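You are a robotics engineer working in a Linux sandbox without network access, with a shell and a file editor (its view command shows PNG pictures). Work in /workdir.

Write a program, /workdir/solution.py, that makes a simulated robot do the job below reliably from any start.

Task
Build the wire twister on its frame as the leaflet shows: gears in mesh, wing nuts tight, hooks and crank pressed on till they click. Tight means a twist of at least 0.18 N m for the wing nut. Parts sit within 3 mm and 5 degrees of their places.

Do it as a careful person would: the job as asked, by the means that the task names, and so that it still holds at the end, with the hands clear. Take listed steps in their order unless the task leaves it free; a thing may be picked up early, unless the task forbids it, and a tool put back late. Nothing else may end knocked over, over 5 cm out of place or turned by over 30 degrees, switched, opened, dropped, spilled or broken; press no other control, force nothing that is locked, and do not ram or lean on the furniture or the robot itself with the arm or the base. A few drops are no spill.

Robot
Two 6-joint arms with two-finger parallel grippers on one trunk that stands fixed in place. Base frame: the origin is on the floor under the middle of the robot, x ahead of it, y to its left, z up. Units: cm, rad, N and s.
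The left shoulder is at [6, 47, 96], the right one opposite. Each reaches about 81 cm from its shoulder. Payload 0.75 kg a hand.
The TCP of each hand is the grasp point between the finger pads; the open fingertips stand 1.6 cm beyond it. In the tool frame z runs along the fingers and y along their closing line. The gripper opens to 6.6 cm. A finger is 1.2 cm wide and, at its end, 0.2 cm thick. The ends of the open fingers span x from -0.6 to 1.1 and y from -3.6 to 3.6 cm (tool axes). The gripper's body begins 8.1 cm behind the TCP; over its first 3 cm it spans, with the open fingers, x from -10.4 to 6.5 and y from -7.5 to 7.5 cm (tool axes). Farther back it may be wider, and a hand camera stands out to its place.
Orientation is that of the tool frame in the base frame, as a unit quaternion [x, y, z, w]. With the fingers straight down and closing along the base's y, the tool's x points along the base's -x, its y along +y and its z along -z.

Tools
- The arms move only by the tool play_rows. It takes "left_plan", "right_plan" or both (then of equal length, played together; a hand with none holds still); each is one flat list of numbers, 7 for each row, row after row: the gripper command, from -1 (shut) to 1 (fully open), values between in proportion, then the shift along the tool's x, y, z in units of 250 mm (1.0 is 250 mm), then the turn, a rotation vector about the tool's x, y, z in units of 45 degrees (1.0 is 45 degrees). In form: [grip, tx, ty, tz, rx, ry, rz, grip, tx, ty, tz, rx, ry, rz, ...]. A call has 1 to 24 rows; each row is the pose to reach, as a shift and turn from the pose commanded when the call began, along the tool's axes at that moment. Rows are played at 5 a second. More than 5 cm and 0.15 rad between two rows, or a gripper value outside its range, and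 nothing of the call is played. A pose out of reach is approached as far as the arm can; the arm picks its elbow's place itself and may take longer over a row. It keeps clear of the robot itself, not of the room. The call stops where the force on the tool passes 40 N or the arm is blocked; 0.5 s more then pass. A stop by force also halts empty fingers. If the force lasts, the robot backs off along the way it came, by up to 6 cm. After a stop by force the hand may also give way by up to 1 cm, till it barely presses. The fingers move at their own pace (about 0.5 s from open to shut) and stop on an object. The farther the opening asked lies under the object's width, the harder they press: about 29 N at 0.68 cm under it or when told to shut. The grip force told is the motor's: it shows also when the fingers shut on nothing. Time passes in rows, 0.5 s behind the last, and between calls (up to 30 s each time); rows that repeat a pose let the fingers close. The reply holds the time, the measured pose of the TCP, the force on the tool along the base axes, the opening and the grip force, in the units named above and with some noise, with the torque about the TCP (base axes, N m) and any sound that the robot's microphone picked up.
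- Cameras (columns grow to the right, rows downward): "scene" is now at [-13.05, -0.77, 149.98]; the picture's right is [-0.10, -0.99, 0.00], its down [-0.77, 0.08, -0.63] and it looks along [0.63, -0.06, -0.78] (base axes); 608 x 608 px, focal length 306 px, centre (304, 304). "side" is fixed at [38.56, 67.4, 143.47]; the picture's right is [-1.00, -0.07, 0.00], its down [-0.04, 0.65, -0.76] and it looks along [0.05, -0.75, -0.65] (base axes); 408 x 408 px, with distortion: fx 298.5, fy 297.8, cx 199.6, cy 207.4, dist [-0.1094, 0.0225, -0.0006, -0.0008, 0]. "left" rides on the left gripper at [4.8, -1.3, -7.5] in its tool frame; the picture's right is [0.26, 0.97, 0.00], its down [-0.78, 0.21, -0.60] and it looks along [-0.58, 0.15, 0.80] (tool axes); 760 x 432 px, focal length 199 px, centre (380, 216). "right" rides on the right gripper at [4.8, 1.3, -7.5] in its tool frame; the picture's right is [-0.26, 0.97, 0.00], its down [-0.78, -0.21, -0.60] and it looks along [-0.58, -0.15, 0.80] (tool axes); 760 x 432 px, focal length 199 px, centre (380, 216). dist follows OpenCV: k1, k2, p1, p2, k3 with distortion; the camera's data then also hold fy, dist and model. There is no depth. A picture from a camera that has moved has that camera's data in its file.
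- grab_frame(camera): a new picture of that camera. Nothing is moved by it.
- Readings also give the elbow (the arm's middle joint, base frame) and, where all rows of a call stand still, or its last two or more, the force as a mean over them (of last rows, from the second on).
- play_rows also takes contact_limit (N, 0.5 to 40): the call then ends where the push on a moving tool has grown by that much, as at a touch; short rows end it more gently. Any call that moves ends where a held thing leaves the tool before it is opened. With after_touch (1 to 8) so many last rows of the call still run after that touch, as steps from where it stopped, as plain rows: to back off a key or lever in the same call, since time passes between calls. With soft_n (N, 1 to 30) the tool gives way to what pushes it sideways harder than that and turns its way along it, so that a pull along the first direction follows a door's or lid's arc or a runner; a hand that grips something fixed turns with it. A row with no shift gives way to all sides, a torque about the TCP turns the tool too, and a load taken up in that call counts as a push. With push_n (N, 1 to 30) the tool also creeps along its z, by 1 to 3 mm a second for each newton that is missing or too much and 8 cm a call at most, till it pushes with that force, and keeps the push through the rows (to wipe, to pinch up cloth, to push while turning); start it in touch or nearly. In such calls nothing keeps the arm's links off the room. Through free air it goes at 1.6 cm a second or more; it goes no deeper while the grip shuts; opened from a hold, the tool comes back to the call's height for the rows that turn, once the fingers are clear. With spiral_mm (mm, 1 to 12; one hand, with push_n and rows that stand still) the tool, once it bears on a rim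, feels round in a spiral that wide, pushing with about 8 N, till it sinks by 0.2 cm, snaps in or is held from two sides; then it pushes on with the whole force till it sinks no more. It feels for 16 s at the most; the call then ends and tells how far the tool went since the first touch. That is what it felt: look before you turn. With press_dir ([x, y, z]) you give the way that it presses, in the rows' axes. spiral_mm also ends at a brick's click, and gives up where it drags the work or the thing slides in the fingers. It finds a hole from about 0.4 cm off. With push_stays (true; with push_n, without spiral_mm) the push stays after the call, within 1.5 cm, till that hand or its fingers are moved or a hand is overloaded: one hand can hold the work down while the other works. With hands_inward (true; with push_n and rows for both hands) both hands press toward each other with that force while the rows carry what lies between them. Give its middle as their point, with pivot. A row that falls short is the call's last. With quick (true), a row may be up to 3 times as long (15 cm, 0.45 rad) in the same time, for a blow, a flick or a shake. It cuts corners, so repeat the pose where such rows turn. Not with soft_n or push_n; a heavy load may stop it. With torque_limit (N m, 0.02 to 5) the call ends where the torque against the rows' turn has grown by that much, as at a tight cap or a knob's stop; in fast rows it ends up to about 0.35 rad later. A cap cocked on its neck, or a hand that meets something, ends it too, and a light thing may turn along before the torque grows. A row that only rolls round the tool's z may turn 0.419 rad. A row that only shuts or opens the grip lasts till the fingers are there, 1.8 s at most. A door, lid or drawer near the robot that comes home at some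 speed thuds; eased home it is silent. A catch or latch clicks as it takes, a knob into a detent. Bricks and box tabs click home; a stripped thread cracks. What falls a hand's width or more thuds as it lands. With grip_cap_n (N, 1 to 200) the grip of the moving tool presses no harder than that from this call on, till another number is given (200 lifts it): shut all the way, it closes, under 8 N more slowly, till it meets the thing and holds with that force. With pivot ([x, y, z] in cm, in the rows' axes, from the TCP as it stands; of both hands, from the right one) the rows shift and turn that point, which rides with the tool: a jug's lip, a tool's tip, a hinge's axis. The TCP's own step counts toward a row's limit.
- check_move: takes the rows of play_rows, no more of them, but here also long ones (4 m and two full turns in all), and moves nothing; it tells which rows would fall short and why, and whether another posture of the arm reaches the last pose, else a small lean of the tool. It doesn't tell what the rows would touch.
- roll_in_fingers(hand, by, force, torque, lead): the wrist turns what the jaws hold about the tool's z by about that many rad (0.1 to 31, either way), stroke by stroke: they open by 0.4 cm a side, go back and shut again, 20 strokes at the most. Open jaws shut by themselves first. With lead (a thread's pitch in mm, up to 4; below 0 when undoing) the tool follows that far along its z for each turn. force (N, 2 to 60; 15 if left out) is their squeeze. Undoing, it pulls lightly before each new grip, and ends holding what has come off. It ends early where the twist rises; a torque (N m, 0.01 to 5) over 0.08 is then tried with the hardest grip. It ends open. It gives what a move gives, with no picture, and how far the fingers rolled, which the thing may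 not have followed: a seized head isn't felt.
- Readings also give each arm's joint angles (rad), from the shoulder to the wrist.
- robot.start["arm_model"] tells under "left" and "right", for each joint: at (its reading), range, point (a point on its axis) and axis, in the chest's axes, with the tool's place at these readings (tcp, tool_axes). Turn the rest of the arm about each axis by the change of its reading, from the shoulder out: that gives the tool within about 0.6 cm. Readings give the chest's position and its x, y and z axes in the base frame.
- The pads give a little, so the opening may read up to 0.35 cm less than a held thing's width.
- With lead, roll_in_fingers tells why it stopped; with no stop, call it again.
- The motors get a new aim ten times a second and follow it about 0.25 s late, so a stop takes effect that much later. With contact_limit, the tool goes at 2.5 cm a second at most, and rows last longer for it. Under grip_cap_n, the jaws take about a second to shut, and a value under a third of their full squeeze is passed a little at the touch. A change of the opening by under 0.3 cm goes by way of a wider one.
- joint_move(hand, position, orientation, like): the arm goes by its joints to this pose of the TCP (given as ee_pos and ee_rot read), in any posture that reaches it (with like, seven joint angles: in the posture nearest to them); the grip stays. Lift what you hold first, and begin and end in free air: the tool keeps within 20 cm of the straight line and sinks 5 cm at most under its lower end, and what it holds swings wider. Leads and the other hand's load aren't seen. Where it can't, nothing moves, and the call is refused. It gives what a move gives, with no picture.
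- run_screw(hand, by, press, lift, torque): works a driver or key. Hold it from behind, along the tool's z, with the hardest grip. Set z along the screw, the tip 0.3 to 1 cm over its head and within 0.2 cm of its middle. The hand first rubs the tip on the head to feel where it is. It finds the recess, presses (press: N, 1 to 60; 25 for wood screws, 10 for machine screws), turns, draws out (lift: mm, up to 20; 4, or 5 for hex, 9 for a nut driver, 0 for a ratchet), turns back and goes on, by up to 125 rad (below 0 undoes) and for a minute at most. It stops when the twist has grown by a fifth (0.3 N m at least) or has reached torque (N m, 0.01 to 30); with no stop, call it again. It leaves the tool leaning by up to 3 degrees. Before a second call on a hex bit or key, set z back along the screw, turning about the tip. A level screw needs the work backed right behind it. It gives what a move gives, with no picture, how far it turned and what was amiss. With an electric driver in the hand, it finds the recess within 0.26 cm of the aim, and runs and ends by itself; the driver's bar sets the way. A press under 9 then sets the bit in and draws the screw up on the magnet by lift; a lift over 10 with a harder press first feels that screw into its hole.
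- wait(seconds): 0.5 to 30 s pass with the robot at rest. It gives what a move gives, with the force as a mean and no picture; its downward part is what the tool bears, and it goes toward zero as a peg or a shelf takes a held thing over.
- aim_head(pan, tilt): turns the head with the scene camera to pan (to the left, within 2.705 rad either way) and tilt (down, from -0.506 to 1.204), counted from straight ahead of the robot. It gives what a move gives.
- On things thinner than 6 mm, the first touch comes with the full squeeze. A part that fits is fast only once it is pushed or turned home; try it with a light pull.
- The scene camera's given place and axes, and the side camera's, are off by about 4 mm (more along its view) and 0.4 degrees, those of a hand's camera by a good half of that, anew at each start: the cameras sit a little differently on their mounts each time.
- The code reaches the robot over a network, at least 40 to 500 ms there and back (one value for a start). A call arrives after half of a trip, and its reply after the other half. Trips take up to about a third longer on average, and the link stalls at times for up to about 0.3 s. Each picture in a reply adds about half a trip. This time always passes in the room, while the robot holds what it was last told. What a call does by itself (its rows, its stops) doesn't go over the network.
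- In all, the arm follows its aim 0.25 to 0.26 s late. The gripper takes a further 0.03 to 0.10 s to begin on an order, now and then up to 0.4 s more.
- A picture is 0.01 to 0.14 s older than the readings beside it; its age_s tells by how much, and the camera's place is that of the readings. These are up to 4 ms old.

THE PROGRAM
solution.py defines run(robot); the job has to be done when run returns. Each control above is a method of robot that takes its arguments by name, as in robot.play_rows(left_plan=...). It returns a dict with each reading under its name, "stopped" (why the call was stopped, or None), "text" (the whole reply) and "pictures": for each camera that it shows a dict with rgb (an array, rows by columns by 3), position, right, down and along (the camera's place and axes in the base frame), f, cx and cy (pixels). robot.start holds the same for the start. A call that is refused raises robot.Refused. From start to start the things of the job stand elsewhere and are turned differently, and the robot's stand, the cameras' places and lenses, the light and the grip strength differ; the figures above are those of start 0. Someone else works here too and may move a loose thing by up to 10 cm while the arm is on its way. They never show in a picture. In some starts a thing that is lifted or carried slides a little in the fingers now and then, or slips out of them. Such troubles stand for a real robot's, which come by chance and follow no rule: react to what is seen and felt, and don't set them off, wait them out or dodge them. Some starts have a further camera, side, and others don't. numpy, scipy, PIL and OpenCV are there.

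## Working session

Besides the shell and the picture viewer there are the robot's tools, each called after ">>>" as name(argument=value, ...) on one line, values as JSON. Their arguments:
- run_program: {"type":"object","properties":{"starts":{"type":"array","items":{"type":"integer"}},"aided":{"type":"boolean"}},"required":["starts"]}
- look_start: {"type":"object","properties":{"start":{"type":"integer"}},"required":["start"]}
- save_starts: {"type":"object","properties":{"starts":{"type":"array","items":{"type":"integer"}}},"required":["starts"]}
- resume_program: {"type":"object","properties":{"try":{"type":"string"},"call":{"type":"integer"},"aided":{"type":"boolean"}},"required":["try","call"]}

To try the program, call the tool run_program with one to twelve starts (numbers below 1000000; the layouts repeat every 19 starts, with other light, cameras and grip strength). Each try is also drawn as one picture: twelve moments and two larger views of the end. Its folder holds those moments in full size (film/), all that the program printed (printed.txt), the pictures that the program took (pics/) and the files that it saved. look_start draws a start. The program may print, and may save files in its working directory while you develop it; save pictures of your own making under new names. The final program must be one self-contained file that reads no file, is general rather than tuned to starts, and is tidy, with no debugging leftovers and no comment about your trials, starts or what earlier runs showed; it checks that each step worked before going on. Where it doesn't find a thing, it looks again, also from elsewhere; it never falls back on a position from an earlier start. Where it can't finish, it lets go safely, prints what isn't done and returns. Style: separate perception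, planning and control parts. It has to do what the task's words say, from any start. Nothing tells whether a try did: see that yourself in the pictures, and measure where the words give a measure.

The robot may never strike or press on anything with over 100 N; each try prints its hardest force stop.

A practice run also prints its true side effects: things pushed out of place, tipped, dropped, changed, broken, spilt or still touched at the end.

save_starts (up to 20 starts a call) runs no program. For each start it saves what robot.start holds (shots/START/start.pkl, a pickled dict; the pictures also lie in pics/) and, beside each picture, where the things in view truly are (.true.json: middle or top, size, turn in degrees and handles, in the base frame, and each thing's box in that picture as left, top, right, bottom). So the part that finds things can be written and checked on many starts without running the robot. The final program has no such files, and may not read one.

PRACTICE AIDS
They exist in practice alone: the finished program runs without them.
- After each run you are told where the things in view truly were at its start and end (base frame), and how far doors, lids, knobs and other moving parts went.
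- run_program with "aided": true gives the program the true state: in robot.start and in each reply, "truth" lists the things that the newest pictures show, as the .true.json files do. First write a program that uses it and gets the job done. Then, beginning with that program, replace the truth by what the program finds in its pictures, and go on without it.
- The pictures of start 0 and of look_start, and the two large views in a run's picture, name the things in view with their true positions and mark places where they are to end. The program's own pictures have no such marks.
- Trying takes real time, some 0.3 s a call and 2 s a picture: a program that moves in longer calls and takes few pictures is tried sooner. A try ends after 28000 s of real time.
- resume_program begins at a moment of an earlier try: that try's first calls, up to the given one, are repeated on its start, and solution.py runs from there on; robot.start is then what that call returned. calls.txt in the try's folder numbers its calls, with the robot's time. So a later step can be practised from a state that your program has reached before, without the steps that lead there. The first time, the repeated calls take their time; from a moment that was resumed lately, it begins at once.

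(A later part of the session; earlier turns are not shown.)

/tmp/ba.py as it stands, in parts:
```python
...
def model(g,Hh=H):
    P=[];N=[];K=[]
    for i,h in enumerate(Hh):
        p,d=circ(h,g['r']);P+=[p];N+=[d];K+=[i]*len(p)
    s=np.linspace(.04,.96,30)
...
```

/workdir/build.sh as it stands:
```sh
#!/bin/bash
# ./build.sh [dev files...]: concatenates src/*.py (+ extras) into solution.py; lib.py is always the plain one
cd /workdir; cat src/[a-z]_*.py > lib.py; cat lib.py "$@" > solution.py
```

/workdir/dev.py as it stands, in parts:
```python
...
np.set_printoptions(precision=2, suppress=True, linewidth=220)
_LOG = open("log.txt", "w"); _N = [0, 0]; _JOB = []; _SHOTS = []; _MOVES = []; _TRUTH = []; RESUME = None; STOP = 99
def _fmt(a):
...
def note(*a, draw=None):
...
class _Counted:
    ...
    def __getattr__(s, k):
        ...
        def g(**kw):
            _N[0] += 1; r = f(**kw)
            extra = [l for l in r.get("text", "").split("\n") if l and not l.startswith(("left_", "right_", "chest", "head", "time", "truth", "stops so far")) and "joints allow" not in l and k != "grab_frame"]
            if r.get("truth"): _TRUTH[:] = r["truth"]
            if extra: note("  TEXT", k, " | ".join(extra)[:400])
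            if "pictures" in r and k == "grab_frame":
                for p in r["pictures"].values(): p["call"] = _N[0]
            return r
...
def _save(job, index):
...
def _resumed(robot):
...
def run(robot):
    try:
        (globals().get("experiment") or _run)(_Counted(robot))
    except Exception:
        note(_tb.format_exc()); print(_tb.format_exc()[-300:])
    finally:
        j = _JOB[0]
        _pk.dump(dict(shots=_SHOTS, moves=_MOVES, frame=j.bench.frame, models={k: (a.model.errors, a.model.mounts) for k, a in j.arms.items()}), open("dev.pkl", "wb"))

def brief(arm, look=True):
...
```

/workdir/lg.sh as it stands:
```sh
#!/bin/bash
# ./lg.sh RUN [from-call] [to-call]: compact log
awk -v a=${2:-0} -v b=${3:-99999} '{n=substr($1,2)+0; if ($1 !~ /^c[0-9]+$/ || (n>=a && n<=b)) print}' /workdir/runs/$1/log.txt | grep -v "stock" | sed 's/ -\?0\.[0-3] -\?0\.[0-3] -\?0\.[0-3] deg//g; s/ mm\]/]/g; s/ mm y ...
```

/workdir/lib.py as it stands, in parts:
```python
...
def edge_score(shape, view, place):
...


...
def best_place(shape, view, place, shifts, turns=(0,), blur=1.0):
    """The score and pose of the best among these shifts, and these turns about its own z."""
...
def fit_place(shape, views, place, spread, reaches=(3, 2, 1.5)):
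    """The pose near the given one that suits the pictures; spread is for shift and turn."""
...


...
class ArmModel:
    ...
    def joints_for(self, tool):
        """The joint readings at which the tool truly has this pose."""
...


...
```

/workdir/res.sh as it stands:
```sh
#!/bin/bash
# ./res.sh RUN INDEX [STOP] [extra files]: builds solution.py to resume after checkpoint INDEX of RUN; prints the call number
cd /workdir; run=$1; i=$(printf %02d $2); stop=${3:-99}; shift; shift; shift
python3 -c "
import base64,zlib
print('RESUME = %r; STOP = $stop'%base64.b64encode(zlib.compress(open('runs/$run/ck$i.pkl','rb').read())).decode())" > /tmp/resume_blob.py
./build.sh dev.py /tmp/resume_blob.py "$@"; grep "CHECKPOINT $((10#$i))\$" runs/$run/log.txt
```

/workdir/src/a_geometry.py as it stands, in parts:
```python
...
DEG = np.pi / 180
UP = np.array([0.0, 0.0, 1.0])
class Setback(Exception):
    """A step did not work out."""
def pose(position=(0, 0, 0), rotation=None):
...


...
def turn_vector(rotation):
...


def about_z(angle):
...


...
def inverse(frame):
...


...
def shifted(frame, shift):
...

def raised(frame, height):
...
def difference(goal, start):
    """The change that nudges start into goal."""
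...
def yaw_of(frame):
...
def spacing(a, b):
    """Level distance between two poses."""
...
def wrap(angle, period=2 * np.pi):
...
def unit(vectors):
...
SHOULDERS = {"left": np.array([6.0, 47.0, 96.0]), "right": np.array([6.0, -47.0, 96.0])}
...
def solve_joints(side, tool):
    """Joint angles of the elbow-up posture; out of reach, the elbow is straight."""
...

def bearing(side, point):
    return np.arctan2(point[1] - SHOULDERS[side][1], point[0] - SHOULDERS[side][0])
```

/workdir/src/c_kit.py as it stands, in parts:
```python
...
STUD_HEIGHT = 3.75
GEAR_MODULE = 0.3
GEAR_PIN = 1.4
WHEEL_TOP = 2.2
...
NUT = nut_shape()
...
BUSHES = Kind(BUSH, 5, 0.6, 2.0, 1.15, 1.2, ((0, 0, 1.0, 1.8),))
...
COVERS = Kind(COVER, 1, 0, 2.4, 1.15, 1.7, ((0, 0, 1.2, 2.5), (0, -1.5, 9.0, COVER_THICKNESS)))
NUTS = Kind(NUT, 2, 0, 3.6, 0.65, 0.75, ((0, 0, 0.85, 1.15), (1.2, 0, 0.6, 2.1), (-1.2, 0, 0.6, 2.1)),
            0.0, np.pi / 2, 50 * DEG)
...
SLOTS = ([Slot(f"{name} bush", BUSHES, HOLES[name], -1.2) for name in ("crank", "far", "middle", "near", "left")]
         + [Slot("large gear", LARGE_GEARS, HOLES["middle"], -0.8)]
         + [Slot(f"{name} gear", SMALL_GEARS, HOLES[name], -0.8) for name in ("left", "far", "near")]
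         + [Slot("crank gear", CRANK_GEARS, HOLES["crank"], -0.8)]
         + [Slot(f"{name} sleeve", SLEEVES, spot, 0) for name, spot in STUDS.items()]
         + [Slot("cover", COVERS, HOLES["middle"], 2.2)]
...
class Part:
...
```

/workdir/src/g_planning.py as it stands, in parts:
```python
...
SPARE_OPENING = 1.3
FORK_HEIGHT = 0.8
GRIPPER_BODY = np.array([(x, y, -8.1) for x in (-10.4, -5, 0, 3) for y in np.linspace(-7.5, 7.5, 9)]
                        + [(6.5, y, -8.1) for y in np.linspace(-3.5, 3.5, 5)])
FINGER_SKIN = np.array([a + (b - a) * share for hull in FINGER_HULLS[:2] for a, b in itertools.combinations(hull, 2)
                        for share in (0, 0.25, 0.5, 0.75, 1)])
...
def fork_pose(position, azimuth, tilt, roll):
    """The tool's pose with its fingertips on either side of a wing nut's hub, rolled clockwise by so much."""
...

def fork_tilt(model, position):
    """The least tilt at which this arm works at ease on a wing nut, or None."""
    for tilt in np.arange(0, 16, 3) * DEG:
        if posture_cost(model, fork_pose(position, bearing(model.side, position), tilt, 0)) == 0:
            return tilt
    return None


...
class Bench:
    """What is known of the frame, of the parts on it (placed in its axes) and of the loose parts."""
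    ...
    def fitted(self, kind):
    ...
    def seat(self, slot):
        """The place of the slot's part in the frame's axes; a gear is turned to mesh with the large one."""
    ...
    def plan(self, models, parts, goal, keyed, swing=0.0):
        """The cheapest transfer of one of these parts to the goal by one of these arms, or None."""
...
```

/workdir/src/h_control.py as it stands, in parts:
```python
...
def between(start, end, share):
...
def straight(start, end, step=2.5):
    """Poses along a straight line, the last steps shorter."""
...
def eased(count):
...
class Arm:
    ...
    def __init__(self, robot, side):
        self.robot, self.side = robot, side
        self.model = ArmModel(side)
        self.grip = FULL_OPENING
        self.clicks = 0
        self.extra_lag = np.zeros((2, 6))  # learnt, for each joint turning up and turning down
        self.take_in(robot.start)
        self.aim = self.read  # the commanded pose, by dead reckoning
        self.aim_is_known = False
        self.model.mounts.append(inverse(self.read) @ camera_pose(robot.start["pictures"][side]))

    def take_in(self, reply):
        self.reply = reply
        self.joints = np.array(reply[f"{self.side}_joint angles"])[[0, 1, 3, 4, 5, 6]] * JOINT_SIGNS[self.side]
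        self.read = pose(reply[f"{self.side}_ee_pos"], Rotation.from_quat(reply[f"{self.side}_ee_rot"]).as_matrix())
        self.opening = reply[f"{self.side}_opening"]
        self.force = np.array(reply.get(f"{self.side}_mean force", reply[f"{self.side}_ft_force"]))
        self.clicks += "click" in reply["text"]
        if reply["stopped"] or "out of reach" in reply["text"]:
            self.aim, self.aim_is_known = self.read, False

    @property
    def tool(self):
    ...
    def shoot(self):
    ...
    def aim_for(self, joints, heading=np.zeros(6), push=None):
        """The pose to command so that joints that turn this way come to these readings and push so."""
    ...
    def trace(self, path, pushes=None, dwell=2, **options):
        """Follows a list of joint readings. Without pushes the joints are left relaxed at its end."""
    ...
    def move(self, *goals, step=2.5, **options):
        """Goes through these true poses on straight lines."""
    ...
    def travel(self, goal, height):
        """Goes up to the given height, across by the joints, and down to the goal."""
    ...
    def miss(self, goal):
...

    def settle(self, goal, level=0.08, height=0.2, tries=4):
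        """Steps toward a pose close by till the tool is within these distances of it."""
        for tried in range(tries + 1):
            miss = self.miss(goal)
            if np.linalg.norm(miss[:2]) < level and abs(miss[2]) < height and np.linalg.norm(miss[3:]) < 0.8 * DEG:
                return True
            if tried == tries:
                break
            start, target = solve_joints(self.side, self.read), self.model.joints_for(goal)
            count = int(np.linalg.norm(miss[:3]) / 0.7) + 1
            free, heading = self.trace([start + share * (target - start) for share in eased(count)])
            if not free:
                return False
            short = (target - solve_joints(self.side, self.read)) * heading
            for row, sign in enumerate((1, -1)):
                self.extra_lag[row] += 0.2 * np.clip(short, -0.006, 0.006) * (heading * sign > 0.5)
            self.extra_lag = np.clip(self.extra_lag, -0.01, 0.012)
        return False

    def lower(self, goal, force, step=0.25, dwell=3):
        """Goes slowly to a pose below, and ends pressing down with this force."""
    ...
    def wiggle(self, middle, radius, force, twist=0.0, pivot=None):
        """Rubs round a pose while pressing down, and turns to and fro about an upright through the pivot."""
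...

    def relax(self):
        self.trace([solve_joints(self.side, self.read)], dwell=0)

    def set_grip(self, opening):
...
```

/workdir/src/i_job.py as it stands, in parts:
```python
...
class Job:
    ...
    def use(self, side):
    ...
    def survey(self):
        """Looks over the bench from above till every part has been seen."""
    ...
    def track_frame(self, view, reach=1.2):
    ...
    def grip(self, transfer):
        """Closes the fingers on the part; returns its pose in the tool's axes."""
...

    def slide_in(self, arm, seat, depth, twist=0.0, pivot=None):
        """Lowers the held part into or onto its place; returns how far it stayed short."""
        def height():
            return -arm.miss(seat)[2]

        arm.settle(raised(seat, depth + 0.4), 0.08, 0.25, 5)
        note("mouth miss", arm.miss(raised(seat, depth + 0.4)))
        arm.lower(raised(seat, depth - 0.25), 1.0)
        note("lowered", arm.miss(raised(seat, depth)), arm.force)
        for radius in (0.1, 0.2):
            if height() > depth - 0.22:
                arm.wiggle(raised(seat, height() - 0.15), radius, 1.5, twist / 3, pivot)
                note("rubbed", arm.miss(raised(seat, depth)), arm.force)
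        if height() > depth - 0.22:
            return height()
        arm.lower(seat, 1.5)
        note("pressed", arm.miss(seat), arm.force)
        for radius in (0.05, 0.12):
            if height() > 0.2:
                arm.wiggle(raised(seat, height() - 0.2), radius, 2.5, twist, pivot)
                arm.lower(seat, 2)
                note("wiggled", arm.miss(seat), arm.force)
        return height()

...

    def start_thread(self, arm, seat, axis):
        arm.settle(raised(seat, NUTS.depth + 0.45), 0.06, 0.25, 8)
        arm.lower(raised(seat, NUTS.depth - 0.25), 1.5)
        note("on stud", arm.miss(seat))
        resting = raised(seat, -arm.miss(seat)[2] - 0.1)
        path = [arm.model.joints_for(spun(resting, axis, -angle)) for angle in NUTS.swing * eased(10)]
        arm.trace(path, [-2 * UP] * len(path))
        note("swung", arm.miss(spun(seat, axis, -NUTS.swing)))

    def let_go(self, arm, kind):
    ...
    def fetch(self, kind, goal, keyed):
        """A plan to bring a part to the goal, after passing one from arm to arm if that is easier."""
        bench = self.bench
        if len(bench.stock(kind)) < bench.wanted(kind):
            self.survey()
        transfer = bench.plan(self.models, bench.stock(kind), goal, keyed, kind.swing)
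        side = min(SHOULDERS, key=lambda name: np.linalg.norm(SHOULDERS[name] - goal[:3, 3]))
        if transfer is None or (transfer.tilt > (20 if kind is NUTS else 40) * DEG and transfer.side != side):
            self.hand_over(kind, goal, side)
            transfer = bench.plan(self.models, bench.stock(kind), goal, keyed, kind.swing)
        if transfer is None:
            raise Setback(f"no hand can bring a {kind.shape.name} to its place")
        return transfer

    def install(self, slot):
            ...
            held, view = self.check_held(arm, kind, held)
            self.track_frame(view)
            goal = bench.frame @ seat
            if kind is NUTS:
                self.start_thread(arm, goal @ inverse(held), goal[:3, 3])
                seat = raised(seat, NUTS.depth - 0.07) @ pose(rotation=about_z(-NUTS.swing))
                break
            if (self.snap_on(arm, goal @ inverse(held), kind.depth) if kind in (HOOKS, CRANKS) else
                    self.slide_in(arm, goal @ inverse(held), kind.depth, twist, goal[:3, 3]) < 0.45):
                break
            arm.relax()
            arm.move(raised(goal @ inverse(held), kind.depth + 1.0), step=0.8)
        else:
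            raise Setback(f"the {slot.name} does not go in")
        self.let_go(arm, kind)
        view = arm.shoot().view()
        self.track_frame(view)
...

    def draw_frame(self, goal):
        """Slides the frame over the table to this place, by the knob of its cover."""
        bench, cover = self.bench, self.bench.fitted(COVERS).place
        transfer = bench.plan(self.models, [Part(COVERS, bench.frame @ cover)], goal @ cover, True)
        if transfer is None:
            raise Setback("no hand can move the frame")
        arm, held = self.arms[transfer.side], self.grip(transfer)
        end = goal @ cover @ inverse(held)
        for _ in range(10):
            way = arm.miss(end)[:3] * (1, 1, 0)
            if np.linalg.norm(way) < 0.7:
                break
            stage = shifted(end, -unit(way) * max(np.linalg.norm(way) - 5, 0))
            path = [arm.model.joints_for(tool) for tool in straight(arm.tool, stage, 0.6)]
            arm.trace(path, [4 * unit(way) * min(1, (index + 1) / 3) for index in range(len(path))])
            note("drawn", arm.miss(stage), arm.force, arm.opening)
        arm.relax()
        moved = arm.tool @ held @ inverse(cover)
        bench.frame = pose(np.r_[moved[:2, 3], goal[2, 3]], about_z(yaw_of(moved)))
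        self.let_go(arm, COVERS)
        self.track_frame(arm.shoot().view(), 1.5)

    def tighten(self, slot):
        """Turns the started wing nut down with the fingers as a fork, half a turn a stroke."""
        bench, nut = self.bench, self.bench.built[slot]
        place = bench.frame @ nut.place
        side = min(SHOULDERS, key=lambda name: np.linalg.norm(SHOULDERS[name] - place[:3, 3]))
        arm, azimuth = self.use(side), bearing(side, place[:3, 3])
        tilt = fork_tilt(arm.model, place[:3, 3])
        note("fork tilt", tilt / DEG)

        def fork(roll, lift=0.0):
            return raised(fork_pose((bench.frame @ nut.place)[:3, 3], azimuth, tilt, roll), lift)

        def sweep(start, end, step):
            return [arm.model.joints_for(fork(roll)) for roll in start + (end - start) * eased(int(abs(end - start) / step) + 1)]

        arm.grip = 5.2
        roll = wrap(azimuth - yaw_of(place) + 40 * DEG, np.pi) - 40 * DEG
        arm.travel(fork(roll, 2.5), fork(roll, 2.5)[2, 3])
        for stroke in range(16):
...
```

View /workdir/start0/pics/000_scene.png

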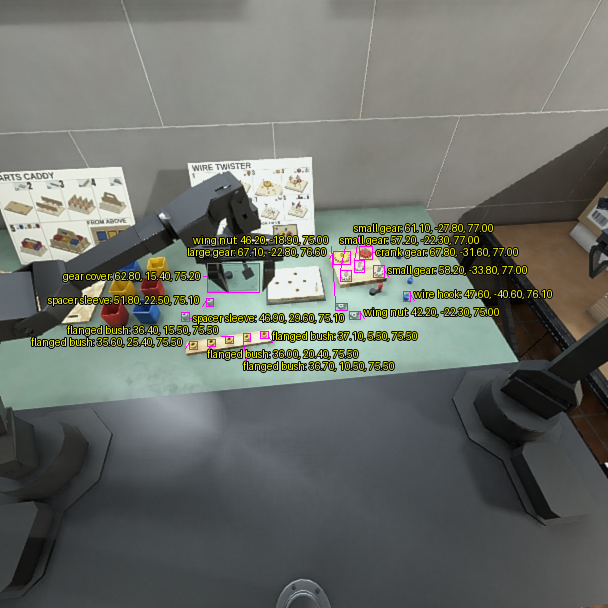

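```bash
cd /workdir && rm -rf /tmp/src_bak2 && cp -r src /tmp/src_bak2 && python3 - <<'EOF'
import re
p='src/h_control.py'; s=open(p).read()
s=s.replace("""        self.clicks = 0
""","""        self.clicked = False
""")
s=s.replace("""        self.take_in(robot.start)
        self.aim = self.read  # the commanded pose, by dead reckoning
        self.aim_is_known = False
""","""        self.take_in(robot.start)
        self.lose_aim()
""")
s=s.replace("""        self.clicks += "click" in reply["text"]
        if reply["stopped"] or "out of reach" in reply["text"]:
            self.aim, self.aim_is_known = self.read, False
""","""        self.clicked |= "snap" in reply["text"] or "click" in reply["text"]
        if reply["stopped"] or "out of reach" in reply["text"]:
            self.lose_aim()

    def lose_aim(self):
        \"\"\"The commanded pose is kept by dead reckoning; after a stop it can only be guessed.\"\"\"
        self.aim, self.aim_is_known = self.aim_for(solve_joints(self.side, self.read)), False
""")
s=s.replace("""    def relax(self):""","""    def drag(self, goal):
        \"\"\"Draws what the hand holds over the table, and learns the push that this takes.\"\"\"
        start, push = self.tool, 7 * unit(self.miss(goal)[:3] * (1, 1, 0))
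        stages = [between(start, goal, share) for share in eased(int(spacing(start, goal) / 3) + 1)]
        pushed = 0 * push
        for stage in stages + [goal] * 3:
            if spacing(self.tool, goal) < 0.7:
                break
            path = [self.model.joints_for(tool) for tool in straight(self.tool, stage, 0.5)]
            if not self.trace(path, np.linspace(pushed, push, len(path) + 1)[1:], dwell=3)[0]:
                break
            note("drawn", self.miss(stage), push, self.opening)
            pushed, push = push, push + 1.2 * self.miss(stage)[:3] * (1, 1, 0)
            if np.linalg.norm(push) > 20:
                break
        self.relax()

    def relax(self):""")
open(p,'w').write(s)

p='src/i_job.py'; s=open(p).read()
a=s.index("    def slide_in("); b=s.index("    def start_thread(")
s=s[:a]+'''    def enter(self, arm, seat, depth, twist=0.0, pivot=None):
        """Lowers the held part into the mouth of its place; returns whether it has found its way in."""
        arm.settle(raised(seat, depth + 0.4), 0.08, 0.25, 5)
        note("mouth miss", arm.miss(raised(seat, depth + 0.4)))
        arm.lower(raised(seat, depth - 0.25), 1.0)
        note("lowered", arm.miss(raised(seat, depth)), arm.force)
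        for radius in (0.1, 0.2):
            if arm.height_over(seat) > depth - 0.22:
                arm.wiggle(raised(seat, arm.height_over(seat) - 0.15), radius, 1.5, twist, pivot)
                note("rubbed", arm.miss(raised(seat, depth)), arm.force)
        return arm.height_over(seat) <= depth - 0.22

    def slide_in(self, arm, seat, depth, twist, pivot):
        """Lowers the held part into or onto its place; returns whether it got there."""
        if not self.enter(arm, seat, depth, twist / 3, pivot):
            return False
        arm.lower(seat, 1.5)
        note("pressed", arm.miss(seat), arm.force)
        for radius in (0.05, 0.12):
            if arm.height_over(seat) > 0.2:
                arm.wiggle(raised(seat, arm.height_over(seat) - 0.2), radius, 2.5, twist, pivot)
                arm.lower(seat, 2)
                note("wiggled", arm.miss(seat), arm.force)
        return arm.height_over(seat) < 0.45

    def snap_on(self, arm, seat, depth):
        """Presses the held part on till it clicks; returns whether it did."""
        arm.clicked = False
        if self.enter(arm, seat, depth):
            for force in (3, 6, 10, 15, 20):
                if arm.clicked or not arm.lower(seat, force):
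                    break
                note("pressed", force, arm.miss(seat), arm.force, arm.opening)
        return arm.clicked

'''+s[b:]
s=s.replace("self.slide_in(arm, goal @ inverse(held), kind.depth, twist, goal[:3, 3]) < 0.45):","self.slide_in(arm, goal @ inverse(held), kind.depth, twist, goal[:3, 3])):")
s=s.replace("resting = raised(seat, -arm.miss(seat)[2] - 0.1)","resting = raised(seat, arm.height_over(seat) - 0.1)")
a=s.index("    def draw_frame("); 
s=s[:a]+'''    def draw_frame(self, goal):
        """Slides the frame over the table to this place, by the knob of its cover."""
        bench, cover = self.bench, self.bench.fitted(COVERS).place
        transfer = bench.plan(self.models, [Part(COVERS, bench.frame @ cover)], goal @ cover, True)
        if transfer is None:
            raise Setback("no hand can move the frame")
        arm, held = self.arms[transfer.side], self.grip(transfer)
        start = arm.tool @ held
        arm.drag(shifted(start, ((goal @ cover)[:3, 3] - start[:3, 3]) * (1, 1, 0)) @ inverse(held))
        bench.frame = shifted(bench.frame, ((arm.tool @ held) - bench.frame @ cover)[:3, 3] * (1, 1, 0))
        self.let_go(arm, COVERS)
        self.track_frame(arm.shoot().view(), 1.5)
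        note("frame off its goal", difference(bench.frame, goal))
        if spacing(bench.frame, goal) > 2:
            raise Setback("the frame did not slide to its place")

    def turn_nut(self, arm, slot, strokes, limit):
        """Turns a wing nut with the fingers as a fork; returns whether its twist grew to the limit."""
        nut = self.bench.built[slot]
        place = self.bench.frame @ nut.place
        azimuth, tilt = bearing(arm.side, place[:3, 3]), fork_tilt(arm.model, place[:3, 3], 24 * DEG)
        if tilt is None:
            raise Setback(f"the {slot.name} is out of reach")

        def fork(roll):
            return fork_pose((self.bench.frame @ nut.place)[:3, 3], azimuth, tilt, roll)

        def sweep(start, end, step, **options):
            rolls = start + (end - start) * eased(int(abs(end - start) / step) + 1)
            return arm.trace([arm.model.joints_for(fork(roll)) for roll in rolls], **options)[0]

        arm.grip, stopped = 5.2, None
        roll = wrap(azimuth - yaw_of(place) + 45 * DEG, np.pi) - 45 * DEG
        arm.travel(raised(fork(roll), 2.5), fork(roll)[2, 3] + 2.5)
        for stroke in range(strokes):
            if not arm.settle(fork(roll), 0.15, 0.3, 6):
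                note("unsettled", arm.miss(fork(roll)))
                break
            arm.set_grip(2.4)
            if strokes == 1:
                sweep(roll, roll + FORK_PLAY / 2, 0.13)
                sweep(roll + FORK_PLAY / 2, roll + FORK_PLAY + 30 * DEG, 0.05, torque_limit=limit)
            else:
                sweep(roll, np.pi / 2 + FORK_PLAY / 2, 0.12, torque_limit=limit)
            stopped, reached = arm.reply["stopped"], turn_vector(fork(0)[:3, :3].T @ arm.tool[:3, :3])[2]
            if stopped or stroke % 4 == 0 or strokes == 1: note("stroke", stroke, roll / DEG, reached / DEG, arm.miss(fork(reached)), stopped, arm.reply[arm.side + "_moment"][2], brief(arm, bool(stopped)))
            turned = max(reached - roll - FORK_PLAY, 0)
            nut.place = raised(nut.place, -THREAD_PITCH * turned / (2 * np.pi)) @ pose(rotation=about_z(-turned))
            nut.place[2, 3] = max(slot.height, nut.place[2, 3])
            arm.set_grip(5.2)
            if stopped or stroke == strokes - 1:
                break
            roll = reached - FORK_PLAY - np.pi
            sweep(reached, roll, 0.14)
        arm.move(raised(arm.tool, 3.5))
        return "torque" in str(stopped)

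    def sight_nut(self, arm, slot):
        """Takes the wing nut's height and turn from a picture."""
        bench, nut, view = self.bench, self.bench.built[slot], arm.shoot().view()
        self.track_frame(view)
        start = bench.frame @ pose((*slot.spot, slot.height), nut.place[:3, :3])
        _, place = best_place(NUT, view, start, np.outer(np.arange(-0.1, 0.9, 0.05), UP), np.arange(-90, 90, 5) * DEG)
        place = fit_place(NUT, [view], place, [0.03, 0.03, 0.2, 0.002, 0.002, 0.1], (2, 1.5))
        note("nut", edge_score(NUT, view, place), difference(place, start), draw=(NUT, view, place))
        if edge_score(NUT, view, place) < 0.25:
            raise Setback(f"the {slot.name} is not on its stud")
        place = inverse(bench.frame) @ place
        nut.place = pose((*slot.spot, max(place[2, 3], slot.height)), about_z(yaw_of(place)))

    def tighten(self, slot):
        """Runs the started wing nut down till it meets the cover, and then draws it tight."""
        nut = self.bench.built[slot]
        arm, seated = self.use(nearer_side(self.bench.frame @ nut.place)), False
        for _ in range(6):
            firm = self.turn_nut(arm, slot, 1, TIGHT) if seated else self.turn_nut(arm, slot, 16, TIGHT / 2)
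            self.sight_nut(arm, slot)
            low = nut.place[2, 3] < slot.height + 0.2
            if firm and low and seated:
                return
            seated = low and (firm or seated)
        raise Setback(f"the {slot.name} does not get tight")

    def fasten(self, slot):
        bench, home = self.bench, self.bench.frame
        for shift in range(0, 25):
            goal = shifted(home, (0, shift, 0))
            if any(fork_tilt(model, (goal @ bench.seat(slot))[:3, 3], 15 * DEG) is not None for model in self.models):
                break
        note("shift", shift)
        if shift:
            self.attempt(self.draw_frame, shifted(goal, (0, 1, 0)))
        self.attempt(self.install, slot)
        self.attempt(self.tighten, slot)
        if shift:
            self.attempt(self.draw_frame, home)

    # ---- the whole ----

    def recover(self):
        """Frees the hands and looks at the whole bench anew."""
        for arm in self.arms.values():
            if arm.tool[2, 3] < self.bench.table + 15:
                arm.set_grip(arm.opening + SPARE_OPENING)
                arm.move(raised(arm.tool, 6))
        self.survey()

    def attempt(self, step, *arguments):
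        for _ in range(3):
            try:
                return step(*arguments)
            except Setback as setback:
                note("SETBACK", setback)
                self.recover()
        raise Setback("gave up")

    def steps(self):
        yield self.calibrate,
        yield self.survey,
        for slot in SLOTS:
            yield (self.fasten, slot) if slot.kind is NUTS else (self.attempt, self.install, slot)

    def build(self):
        for step, *arguments in self.steps():
            step(*arguments)


def run(robot):
    Job(robot).build()
'''
s=s.replace("        side = min(SHOULDERS, key=lambda name: np.linalg.norm(SHOULDERS[name] - goal[:3, 3]))\n","        side = nearer_side(goal)\n")
open(p,'w').write(s)

p='src/h_control.py'; s=open(p).read()
s=s.replace("""    def settle(self, goal""","""    def height_over(self, goal):
        return -self.miss(goal)[2]

    def settle(self, goal""")
open(p,'w').write(s)

p='src/g_planning.py'; s=open(p).read()
s=s.replace("FORK_HEIGHT = 0.8\n","FORK_HEIGHT = 0.8\nFORK_PLAY = 48 * DEG  # the roll from square to a wing nut's wings till the fingers meet them\nTIGHT = 0.25  # N m, well over what is asked\n")
s=s.replace("def fork_tilt(model, position):","def fork_tilt(model, position, limit):").replace("np.arange(0, 16, 3) * DEG:","np.arange(0, limit + DEG, 3 * DEG):")
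open(p,'w').write(s)
p='src/a_geometry.py'; s=open(p).read()
s=s.replace("def bearing(side, point):","def nearer_side(place):\n    return min(SHOULDERS, key=lambda side: np.linalg.norm(SHOULDERS[side] - place[:3, 3]))\n\n\ndef bearing(side, point):")
open(p,'w').write(s)
p='src/c_kit.py'; s=open(p).read()
s=s.replace("GEAR_MODULE = 0.3\n","THREAD_PITCH = 0.125\nGEAR_MODULE = 0.3\n")
open(p,'w').write(s)
EOF
cat > /tmp/x4.py <<'EOF'

def breakaway(job, slot):
    arm = job.arms["right"]; nut = job.bench.built[slot]; place = job.bench.frame @ nut.place
    az = bearing("right", place[:3, 3]); fork = lambda r: fork_pose(place[:3, 3], az, 0, r)
    roll = wrap(az - yaw_of(place) + 45 * DEG, np.pi) - 45 * DEG
    arm.grip = 5.2; arm.travel(raised(fork(roll), 2.5), fork(roll)[2, 3] + 2.5); arm.settle(fork(roll), .15, .3, 6); arm.set_grip(2.4)
    last = roll
    for r in roll + FORK_PLAY + np.array([-15, -4, 0, 3, 6, 9, 12]) * DEG:
        path = [arm.model.joints_for(fork(x)) for x in np.linspace(last, r, 6)[1:]]; last = r
        arm.trace(path, [0 * UP] * 5, 4)
        note("hold", (r - roll - FORK_PLAY) / DEG, (turn_vector(fork(0)[:3, :3].T @ arm.tool[:3, :3])[2] - roll - FORK_PLAY) / DEG, arm.reply["right_moment"][2], arm.opening, brief(arm))
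    arm.relax(); arm.set_grip(5.2); arm.move(raised(arm.tool, 4)); note("after", brief(arm))
def experiment(robot):
    job,_=_resumed(robot)
    b=job.bench=Bench(); b.frame,b.table,b.loose=job.frame,job.table,job.loose; job.models=[a.model for a in job.arms.values()]
    b.built={s:Part(p.kind,inverse(b.frame)@p.place) for s,p in zip(SLOTS,job.built)}
    for a in job.arms.values(): a.aim_is_known=False; a.clicked=False
    for index,(step,*arguments) in enumerate(job.steps()):
        if index>=15 and index!=17: step(*arguments); _save(job,index)
        if index==15: breakaway(job, SLOTS[13])
        if index==17: b.built[SLOTS[15]]=Part(BUSHES,b.seat(SLOTS[4]))
EOF
./res.sh 017_start0 14 99 /tmp/x4.py && python3 -c "import solution"; rm -f log.txt
```

```text
c384 CHECKPOINT 14
```

>>> resume_program(try="017_start0", call=384, aided=true)

```text
start 0: the program ran to its end; ended at 1849 s after 392 calls; force stops 0; side effects: none; picture: runs/030_start0/film.png
truly, at the start (base frame, cm): flanged bush middle [35.6, 25.4, 75.5], turned -86.0 degrees; flanged bush middle [36.0, 20.4, 75.5], turned -86.0 degrees; flanged bush middle [36.4, 15.5, 75.5], turned -86.0 degrees; flanged bush middle [36.7, 10.5, 75.5], turned -86.0 degrees; flanged bush middle [37.1, 5.5, 75.5], turned -86.0 degrees; large gear middle [67.1, -22.8, 76.6], turned -85.0 degrees; small gear middle [57.2, -22.3, 77.0], turned -85.0 degrees; small gear middle [61.1, -27.8, 77.0], turned -85.0 degrees; small gear middle [58.2, -33.8, 77.0], turned -85.0 degrees; crank gear middle [67.8, -31.6, 77.0], turned -85.0 degrees; spacer sleeve middle [46.9, 29.6, 75.1], turned -109.0 degrees; spacer sleeve middle [51.8, 22.5, 75.1], turned -58.0 degrees; gear cover middle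 [62.8, 15.4, 75.2], turned -93.0 degrees; wing nut middle [42.2, -22.3, 75.0], turned -79.0 degrees; wing nut middle [46.2, -18.9, 75.0], turned -93.0 degrees; wire hook middle [47.6, -40.6, 76.1], turned -94.0 degrees
truly, at the end (base frame, cm): flanged bush middle [51.9, -5.1, 76.3], turned -148.0 degrees; flanged bush middle [56.0, 1.1, 77.1], turned -72.0 degrees; large gear middle [55.7, -3.1, 77.8], turned -81.0 degrees; small gear middle [59.3, -5.3, 78.2], turned -36.0 degrees; small gear middle [54.9, 19.8, 75.5], turned -94.0 degrees; small gear middle [51.9, -5.1, 78.2], turned -77.0 degrees; crank gear middle [55.6, -7.9, 78.2], turned -39.0 degrees; spacer sleeve middle [50.7, -11.2, 77.7], turned -175.0 degrees; spacer sleeve middle [60.5, 1.8, 77.7], turned -37.0 degrees; gear cover middle [55.6, -4.6, 80.0], turned -91.0 degrees; wing nut middle [50.7, -11.2, 80.6], turned -64.0 degrees; wing nut middle [60.5, 1.9, 80.6], turned 69.0 degrees; wire hook middle [47.6, -40.6, 76.1], turned -94.0 degrees; wire hook middle [51.9, -5.1, 81.9], turned -23.0 degrees; wire hook middle [59.3, -5.3, 81.9], turned -28.0 degrees; twister crank middle [55.1, -8.8, 81.6], turned -117.0 degrees
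```

```bash
cd /workdir; ./lg.sh 030_start0 | grep -v -E "look|hover|closed|PLAN" | cut -c1-190
```

```text
c384 shift 0
c399 held 3.48 (.53 .59 .59) [ .07 .01 -. ] [ .07 . -. ] [-.2 -.3 0] #3 T(2.8 -.8 1.2 mm yaw -1 tilt 1)
c399 frame .55 [.0 -.9 .0] #4
c403 on stud [-1.0 -.9 -6.3]
c404 swung [-1.2 -.1 -6.3 mm .0 .1 -.4 deg]
c408 frame .62 [.4 .6 0] #5
c408 placed .70 [.1 .1 0] #6 T(3.5 .0 .8)
c413 stroke 0 -60.16 114.25 [-2.1 1.9 -.5] None .05 
c437 stroke 4 -114.08 114.18 [-2.6 2.3 -1.1] None .05 
c462 stroke 8 -113.84 114.09 [-2.3 1.4 -4.2] None .03 
c487 TEXT play_rows stopped in row 12 (right hand): the torque grew by the amount asked; the commanded pose is now the measured one
c488 stroke 12 -114.11 -40.88 [.2 2.4 .7] stopped in row 12 (right hand): the torque grew by the amount asked; the commanded pose is now the measured one .10 nut [51.8, -11.8] -52.0 z79.6 co
c491 frame .64 [-.6 -.5 .0] #7
c491 nut .62 [0 .0 0 mm 0 0 1.3 deg] #8 T(3.1 -.4 .6)
c498 TEXT play_rows stopped in row 13 (right hand): the torque grew by the amount asked; the commanded pose is now the measured one
c499 stroke 0 -90.27 -37.80 [.3 .5 3.3] stopped in row 13 (right hand): the torque grew by the amount asked; the commanded pose is now the measured one .01 nut [51.8, -11.8] -61.0 z79.6 cove
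c502 frame .63 [.2 .1 .0] #9
c502 nut .57 [0 0 .5 mm 0 .0 -4.8 deg] #10 T(2.9 -.4 .1)
c502 CHECKPOINT 15
c509 hold -15.00 -15.13 .03 2.40 nut [51.8, -11.8] -61.0 z79.6 cover [56.5, -5.1] -90.0 z78.8
c511 hold -4.00 -4.12 -.01 2.40 nut [51.8, -11.8] -61.0 z79.6 cover [56.5, -5.1] -90.0 z78.8
c513 hold .00 -.73 .10 2.45 nut [51.8, -11.8] -61.0 z79.6 cover [56.5, -5.1] -90.0 z78.8
c515 hold 3.00 2.47 .08 2.43 nut [51.9, -11.8] -61.0 z79.6 cover [56.5, -5.1] -90.0 z78.8
c517 hold 6.00 5.40 .07 2.43 nut [51.9, -11.8] -61.0 z79.6 cover [56.5, -5.1] -90.0 z78.8
c519 hold 9.00 6.99 .38 2.50 nut [51.9, -11.8] -62.0 z79.6 cover [56.5, -5.1] -90.0 z78.8
c521 hold 12.00 8.91 .47 2.52 nut [51.9, -11.8] -63.0 z79.6 cover [56.5, -5.1] -90.0 z78.8
c525 after nut [51.9, -11.8] -63.0 z79.6 cover [56.5, -5.1] -90.0 z78.8
c525 shift 14
c538 drawn [9.3 8.3 -.7 mm .6 -.1 .5 deg] [-.01 7. . ] 2.44
c539 drawn [13.4 16.3 -1.0 mm .7 -.2 1.3 deg] [1.11 7.99 . ] 2.41
c540 drawn [13.4 15.2 -1.3 mm .4 -.1 1.8 deg] [2.72 9.94 . ] 2.40
c541 drawn [7.9 11.9 -1.8 mm .2 .3 1.5 deg] [ 4.33 11.76 . ] 2.39
c542 drawn [-1.1 .8 -1.8 mm -.1 .8 .3 deg] [ 5.28 13.19 . ] 2.39
c543 drawn [-2.6 -1.4 -2.1 mm .2 .6 .1 deg] [ 5.15 13.29 . ] 2.39
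c548 frame .48 [2.4 -3.6 0 mm 0 .0 -2.5 deg] #13
c548 frame off its goal [5.0 -10.3 0 mm 0 .0 -2.5 deg]
c554 relay at [30. -2. 73.94] (.19 .34 .14 .19 .34 .14 .20 .36)
c566 held 3.52 (.60 .61 .61) [ .03 . -. ] [ .03 . -. ] [0 -.2 .0] #16 T(3.7 -.6 .9)
c583 held 3.49 (.64 .63 .63) [ .01 -. -.01] [ .01 -. -.01] [-.1 0 .0] #19 T(4.1 -.2 1.0 mm yaw -1 tilt 0)
c583 frame .44 [-.1 .1 0] #20
c589 on stud [-.1 -.4 -6.3 mm .0 .5 -.2 deg]
c590 swung [-.1 -.7 -6.5]
c594 frame .39 [-.5 .4 .0] #21
c594 placed .95 [1.1 -.5 0 mm .0 .0 -.6 deg] #22 T(3.4 -1.0 .8)
c601 stroke 0 -69.68 114.08 [0 1.2 -.6] None .02 
c627 stroke 4 -113.94 114.18 [-.3 1.3 -.7] None .00 
c652 stroke 8 -113.91 114.00 [-.8 .3 -.5] None -.02 
c679 TEXT play_rows stopped in row 10 (left hand): the torque grew by the amount asked; the commanded pose is now the measured one
c680 stroke 12 -114.61 -59.70 [-1.0 -1.5 -.2] stopped in row 10 (left hand): the torque grew by the amount asked; the commanded pose is now the measured one -.04 nut [61.9, 15.3] 76.0 z79.6 
c683 frame .48 [.3 -.5 0] #23
c683 nut .64 [.1 -.2 .2 mm .0 .0 -1.7 deg] #24 T(4.2 -.8 .4)
c690 TEXT play_rows stopped in row 15 (left hand): the torque grew by the amount asked; the commanded pose is now the measured one
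c691 stroke 0 -106.08 -45.07 [1.2 2.0 -1.0] stopped in row 15 (left hand): the torque grew by the amount asked; the commanded pose is now the measured one .16 nut [61.9, 15.3] 68.0 z79.6 cov
c694 frame .56 [.0 .2 .0] #25
c694 nut .59 [.1 -.2 .1 mm .0 .0 4.3 deg] #26 T(4.1 -.9 .5)
c706 drawn [-7.5 -17.5 1.9 mm -.6 -.5 -1.5 deg] [-.23 -7. . ] 2.43
c707 drawn [-13.1 -19.1 1.7 mm -.7 -.4 -2.0 deg] [-1.13 -9.1 . ] 2.43
c708 drawn [-7.1 -9.8 1.6 mm -.3 -.3 -1.3 deg] [ -2.7 -11.38 . ] 2.42
c709 drawn [-2.2 -4.6 1.7 mm -.5 -.3 -.5 deg] [ -3.55 -12.56 . ] 2.42
c710 drawn [3.1 1.3 1.5] [ -3.81 -13.12 . ] 2.39
c711 drawn [4.5 3.3 1.3 mm -.3 -.5 .6 deg] [ -3.44 -12.96 . ] 2.41
c716 frame .44 [-4.5 7.7 0 mm 0 .0 .5 deg] #29
c716 frame off its goal [-8.9 5.2 0 mm 0 .0 -1.9 deg]
c716 CHECKPOINT 16
c728 held 1.80 (.85 .86 .88) [-. .02 .01] [-.01 .02 .04] [-.1 .1 0] #32 T(3.4 -.2 .3)
c728 frame .53 [0 -.9 .0 mm .0 .0 .4 deg] #33
c729 mouth miss [-.1 .1 -.3]
c730 lowered [.4 -.2 6.7] [2.46 1.65 2.59]
c731 TEXT play_rows heard: snap
c731 pressed 3 [-.8 -1.1 -.6] [-9.34 -6.95 7.6 ] 1.80
c735 frame .47 [-.2 .4 .0] #34
c735 placed 1.04 [.4 .1 0] #35 T(3.7 -.5 1.6)
c735 CHECKPOINT 18
c746 held 1.81 (.58 .58 .57) [. .02 . ] [. .02 . ] [-.1 .1 0] #38 T(3.8 .0 0)
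c746 frame .54 [.2 .4 0] #39
c747 mouth miss [-.3 .4 1.3]
c748 lowered [.1 .3 7.8] [4.91 3.5 2.67]
c749 TEXT play_rows heard: snap
c749 pressed 3 [-.7 -.1 -1.1] [-14.88 -13.61 7.77] 1.81
c753 frame .55 [.3 -.2 0] #40
c753 placed 1.04 [.7 .3 .0] #41 T(2.8 -.2 1.6)
c753 CHECKPOINT 19
c766 held 2.09 (.66 .64 .64) [ .02 .01 -. ] [ .02 .01 -.01] [-.1 -.1 0] #44 T(5.3 .2 -60.3 mm yaw 77 tilt 0)
c766 frame .57 [0 -.1 0] #45
c770 mouth miss [.0 .2 1.3]
c771 lowered [-.1 -.2 3.6] [1.02 .61 4.1 ]
c772 TEXT play_rows heard: snap
c772 pressed 3 [0 .2 -1.2] [-11.51 -8.84 6.81] 2.09
c776 frame .57 [.1 .3 0] #46
c776 placed .87 [.4 .3 .0] #47 T(3.8 -.4 -38.4 mm yaw 77 tilt 0)
c776 CHECKPOINT 20
```

View /workdir/runs/030_start0/film.png

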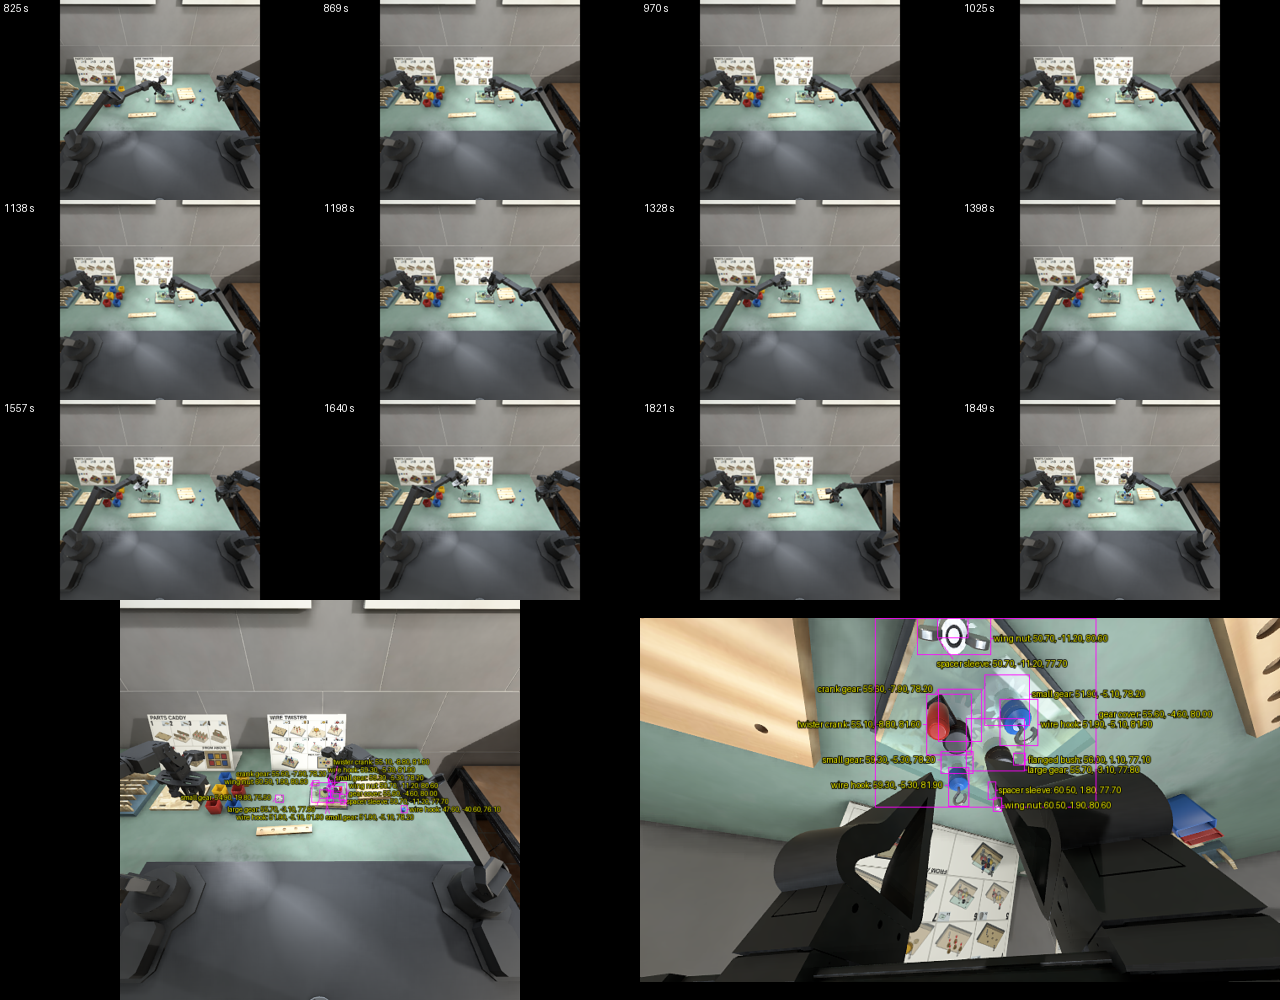

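```bash
cd /workdir
python3 - <<'EOF'
p='dev.py'; s=open(p).read()
s=s.replace('''            if r.get("truth"): _TRUTH[:] = r["truth"]
''','''            if r.get("truth"):
                _TRUTH[:] = r["truth"]; _ALL.append((_N[0], r["truth"]))
''')
s=s.replace("_TRUTH = [];","_TRUTH = []; _ALL = [];")
s=s.replace("_pk.dump(dict(shots=_SHOTS,","_pk.dump(dict(truth=_ALL, shots=_SHOTS,")
open(p,'w').write(s)
EOF
./build.sh dev.py && python3 -c "import solution" && rm -f log.txt
```

```text
(no output)
```

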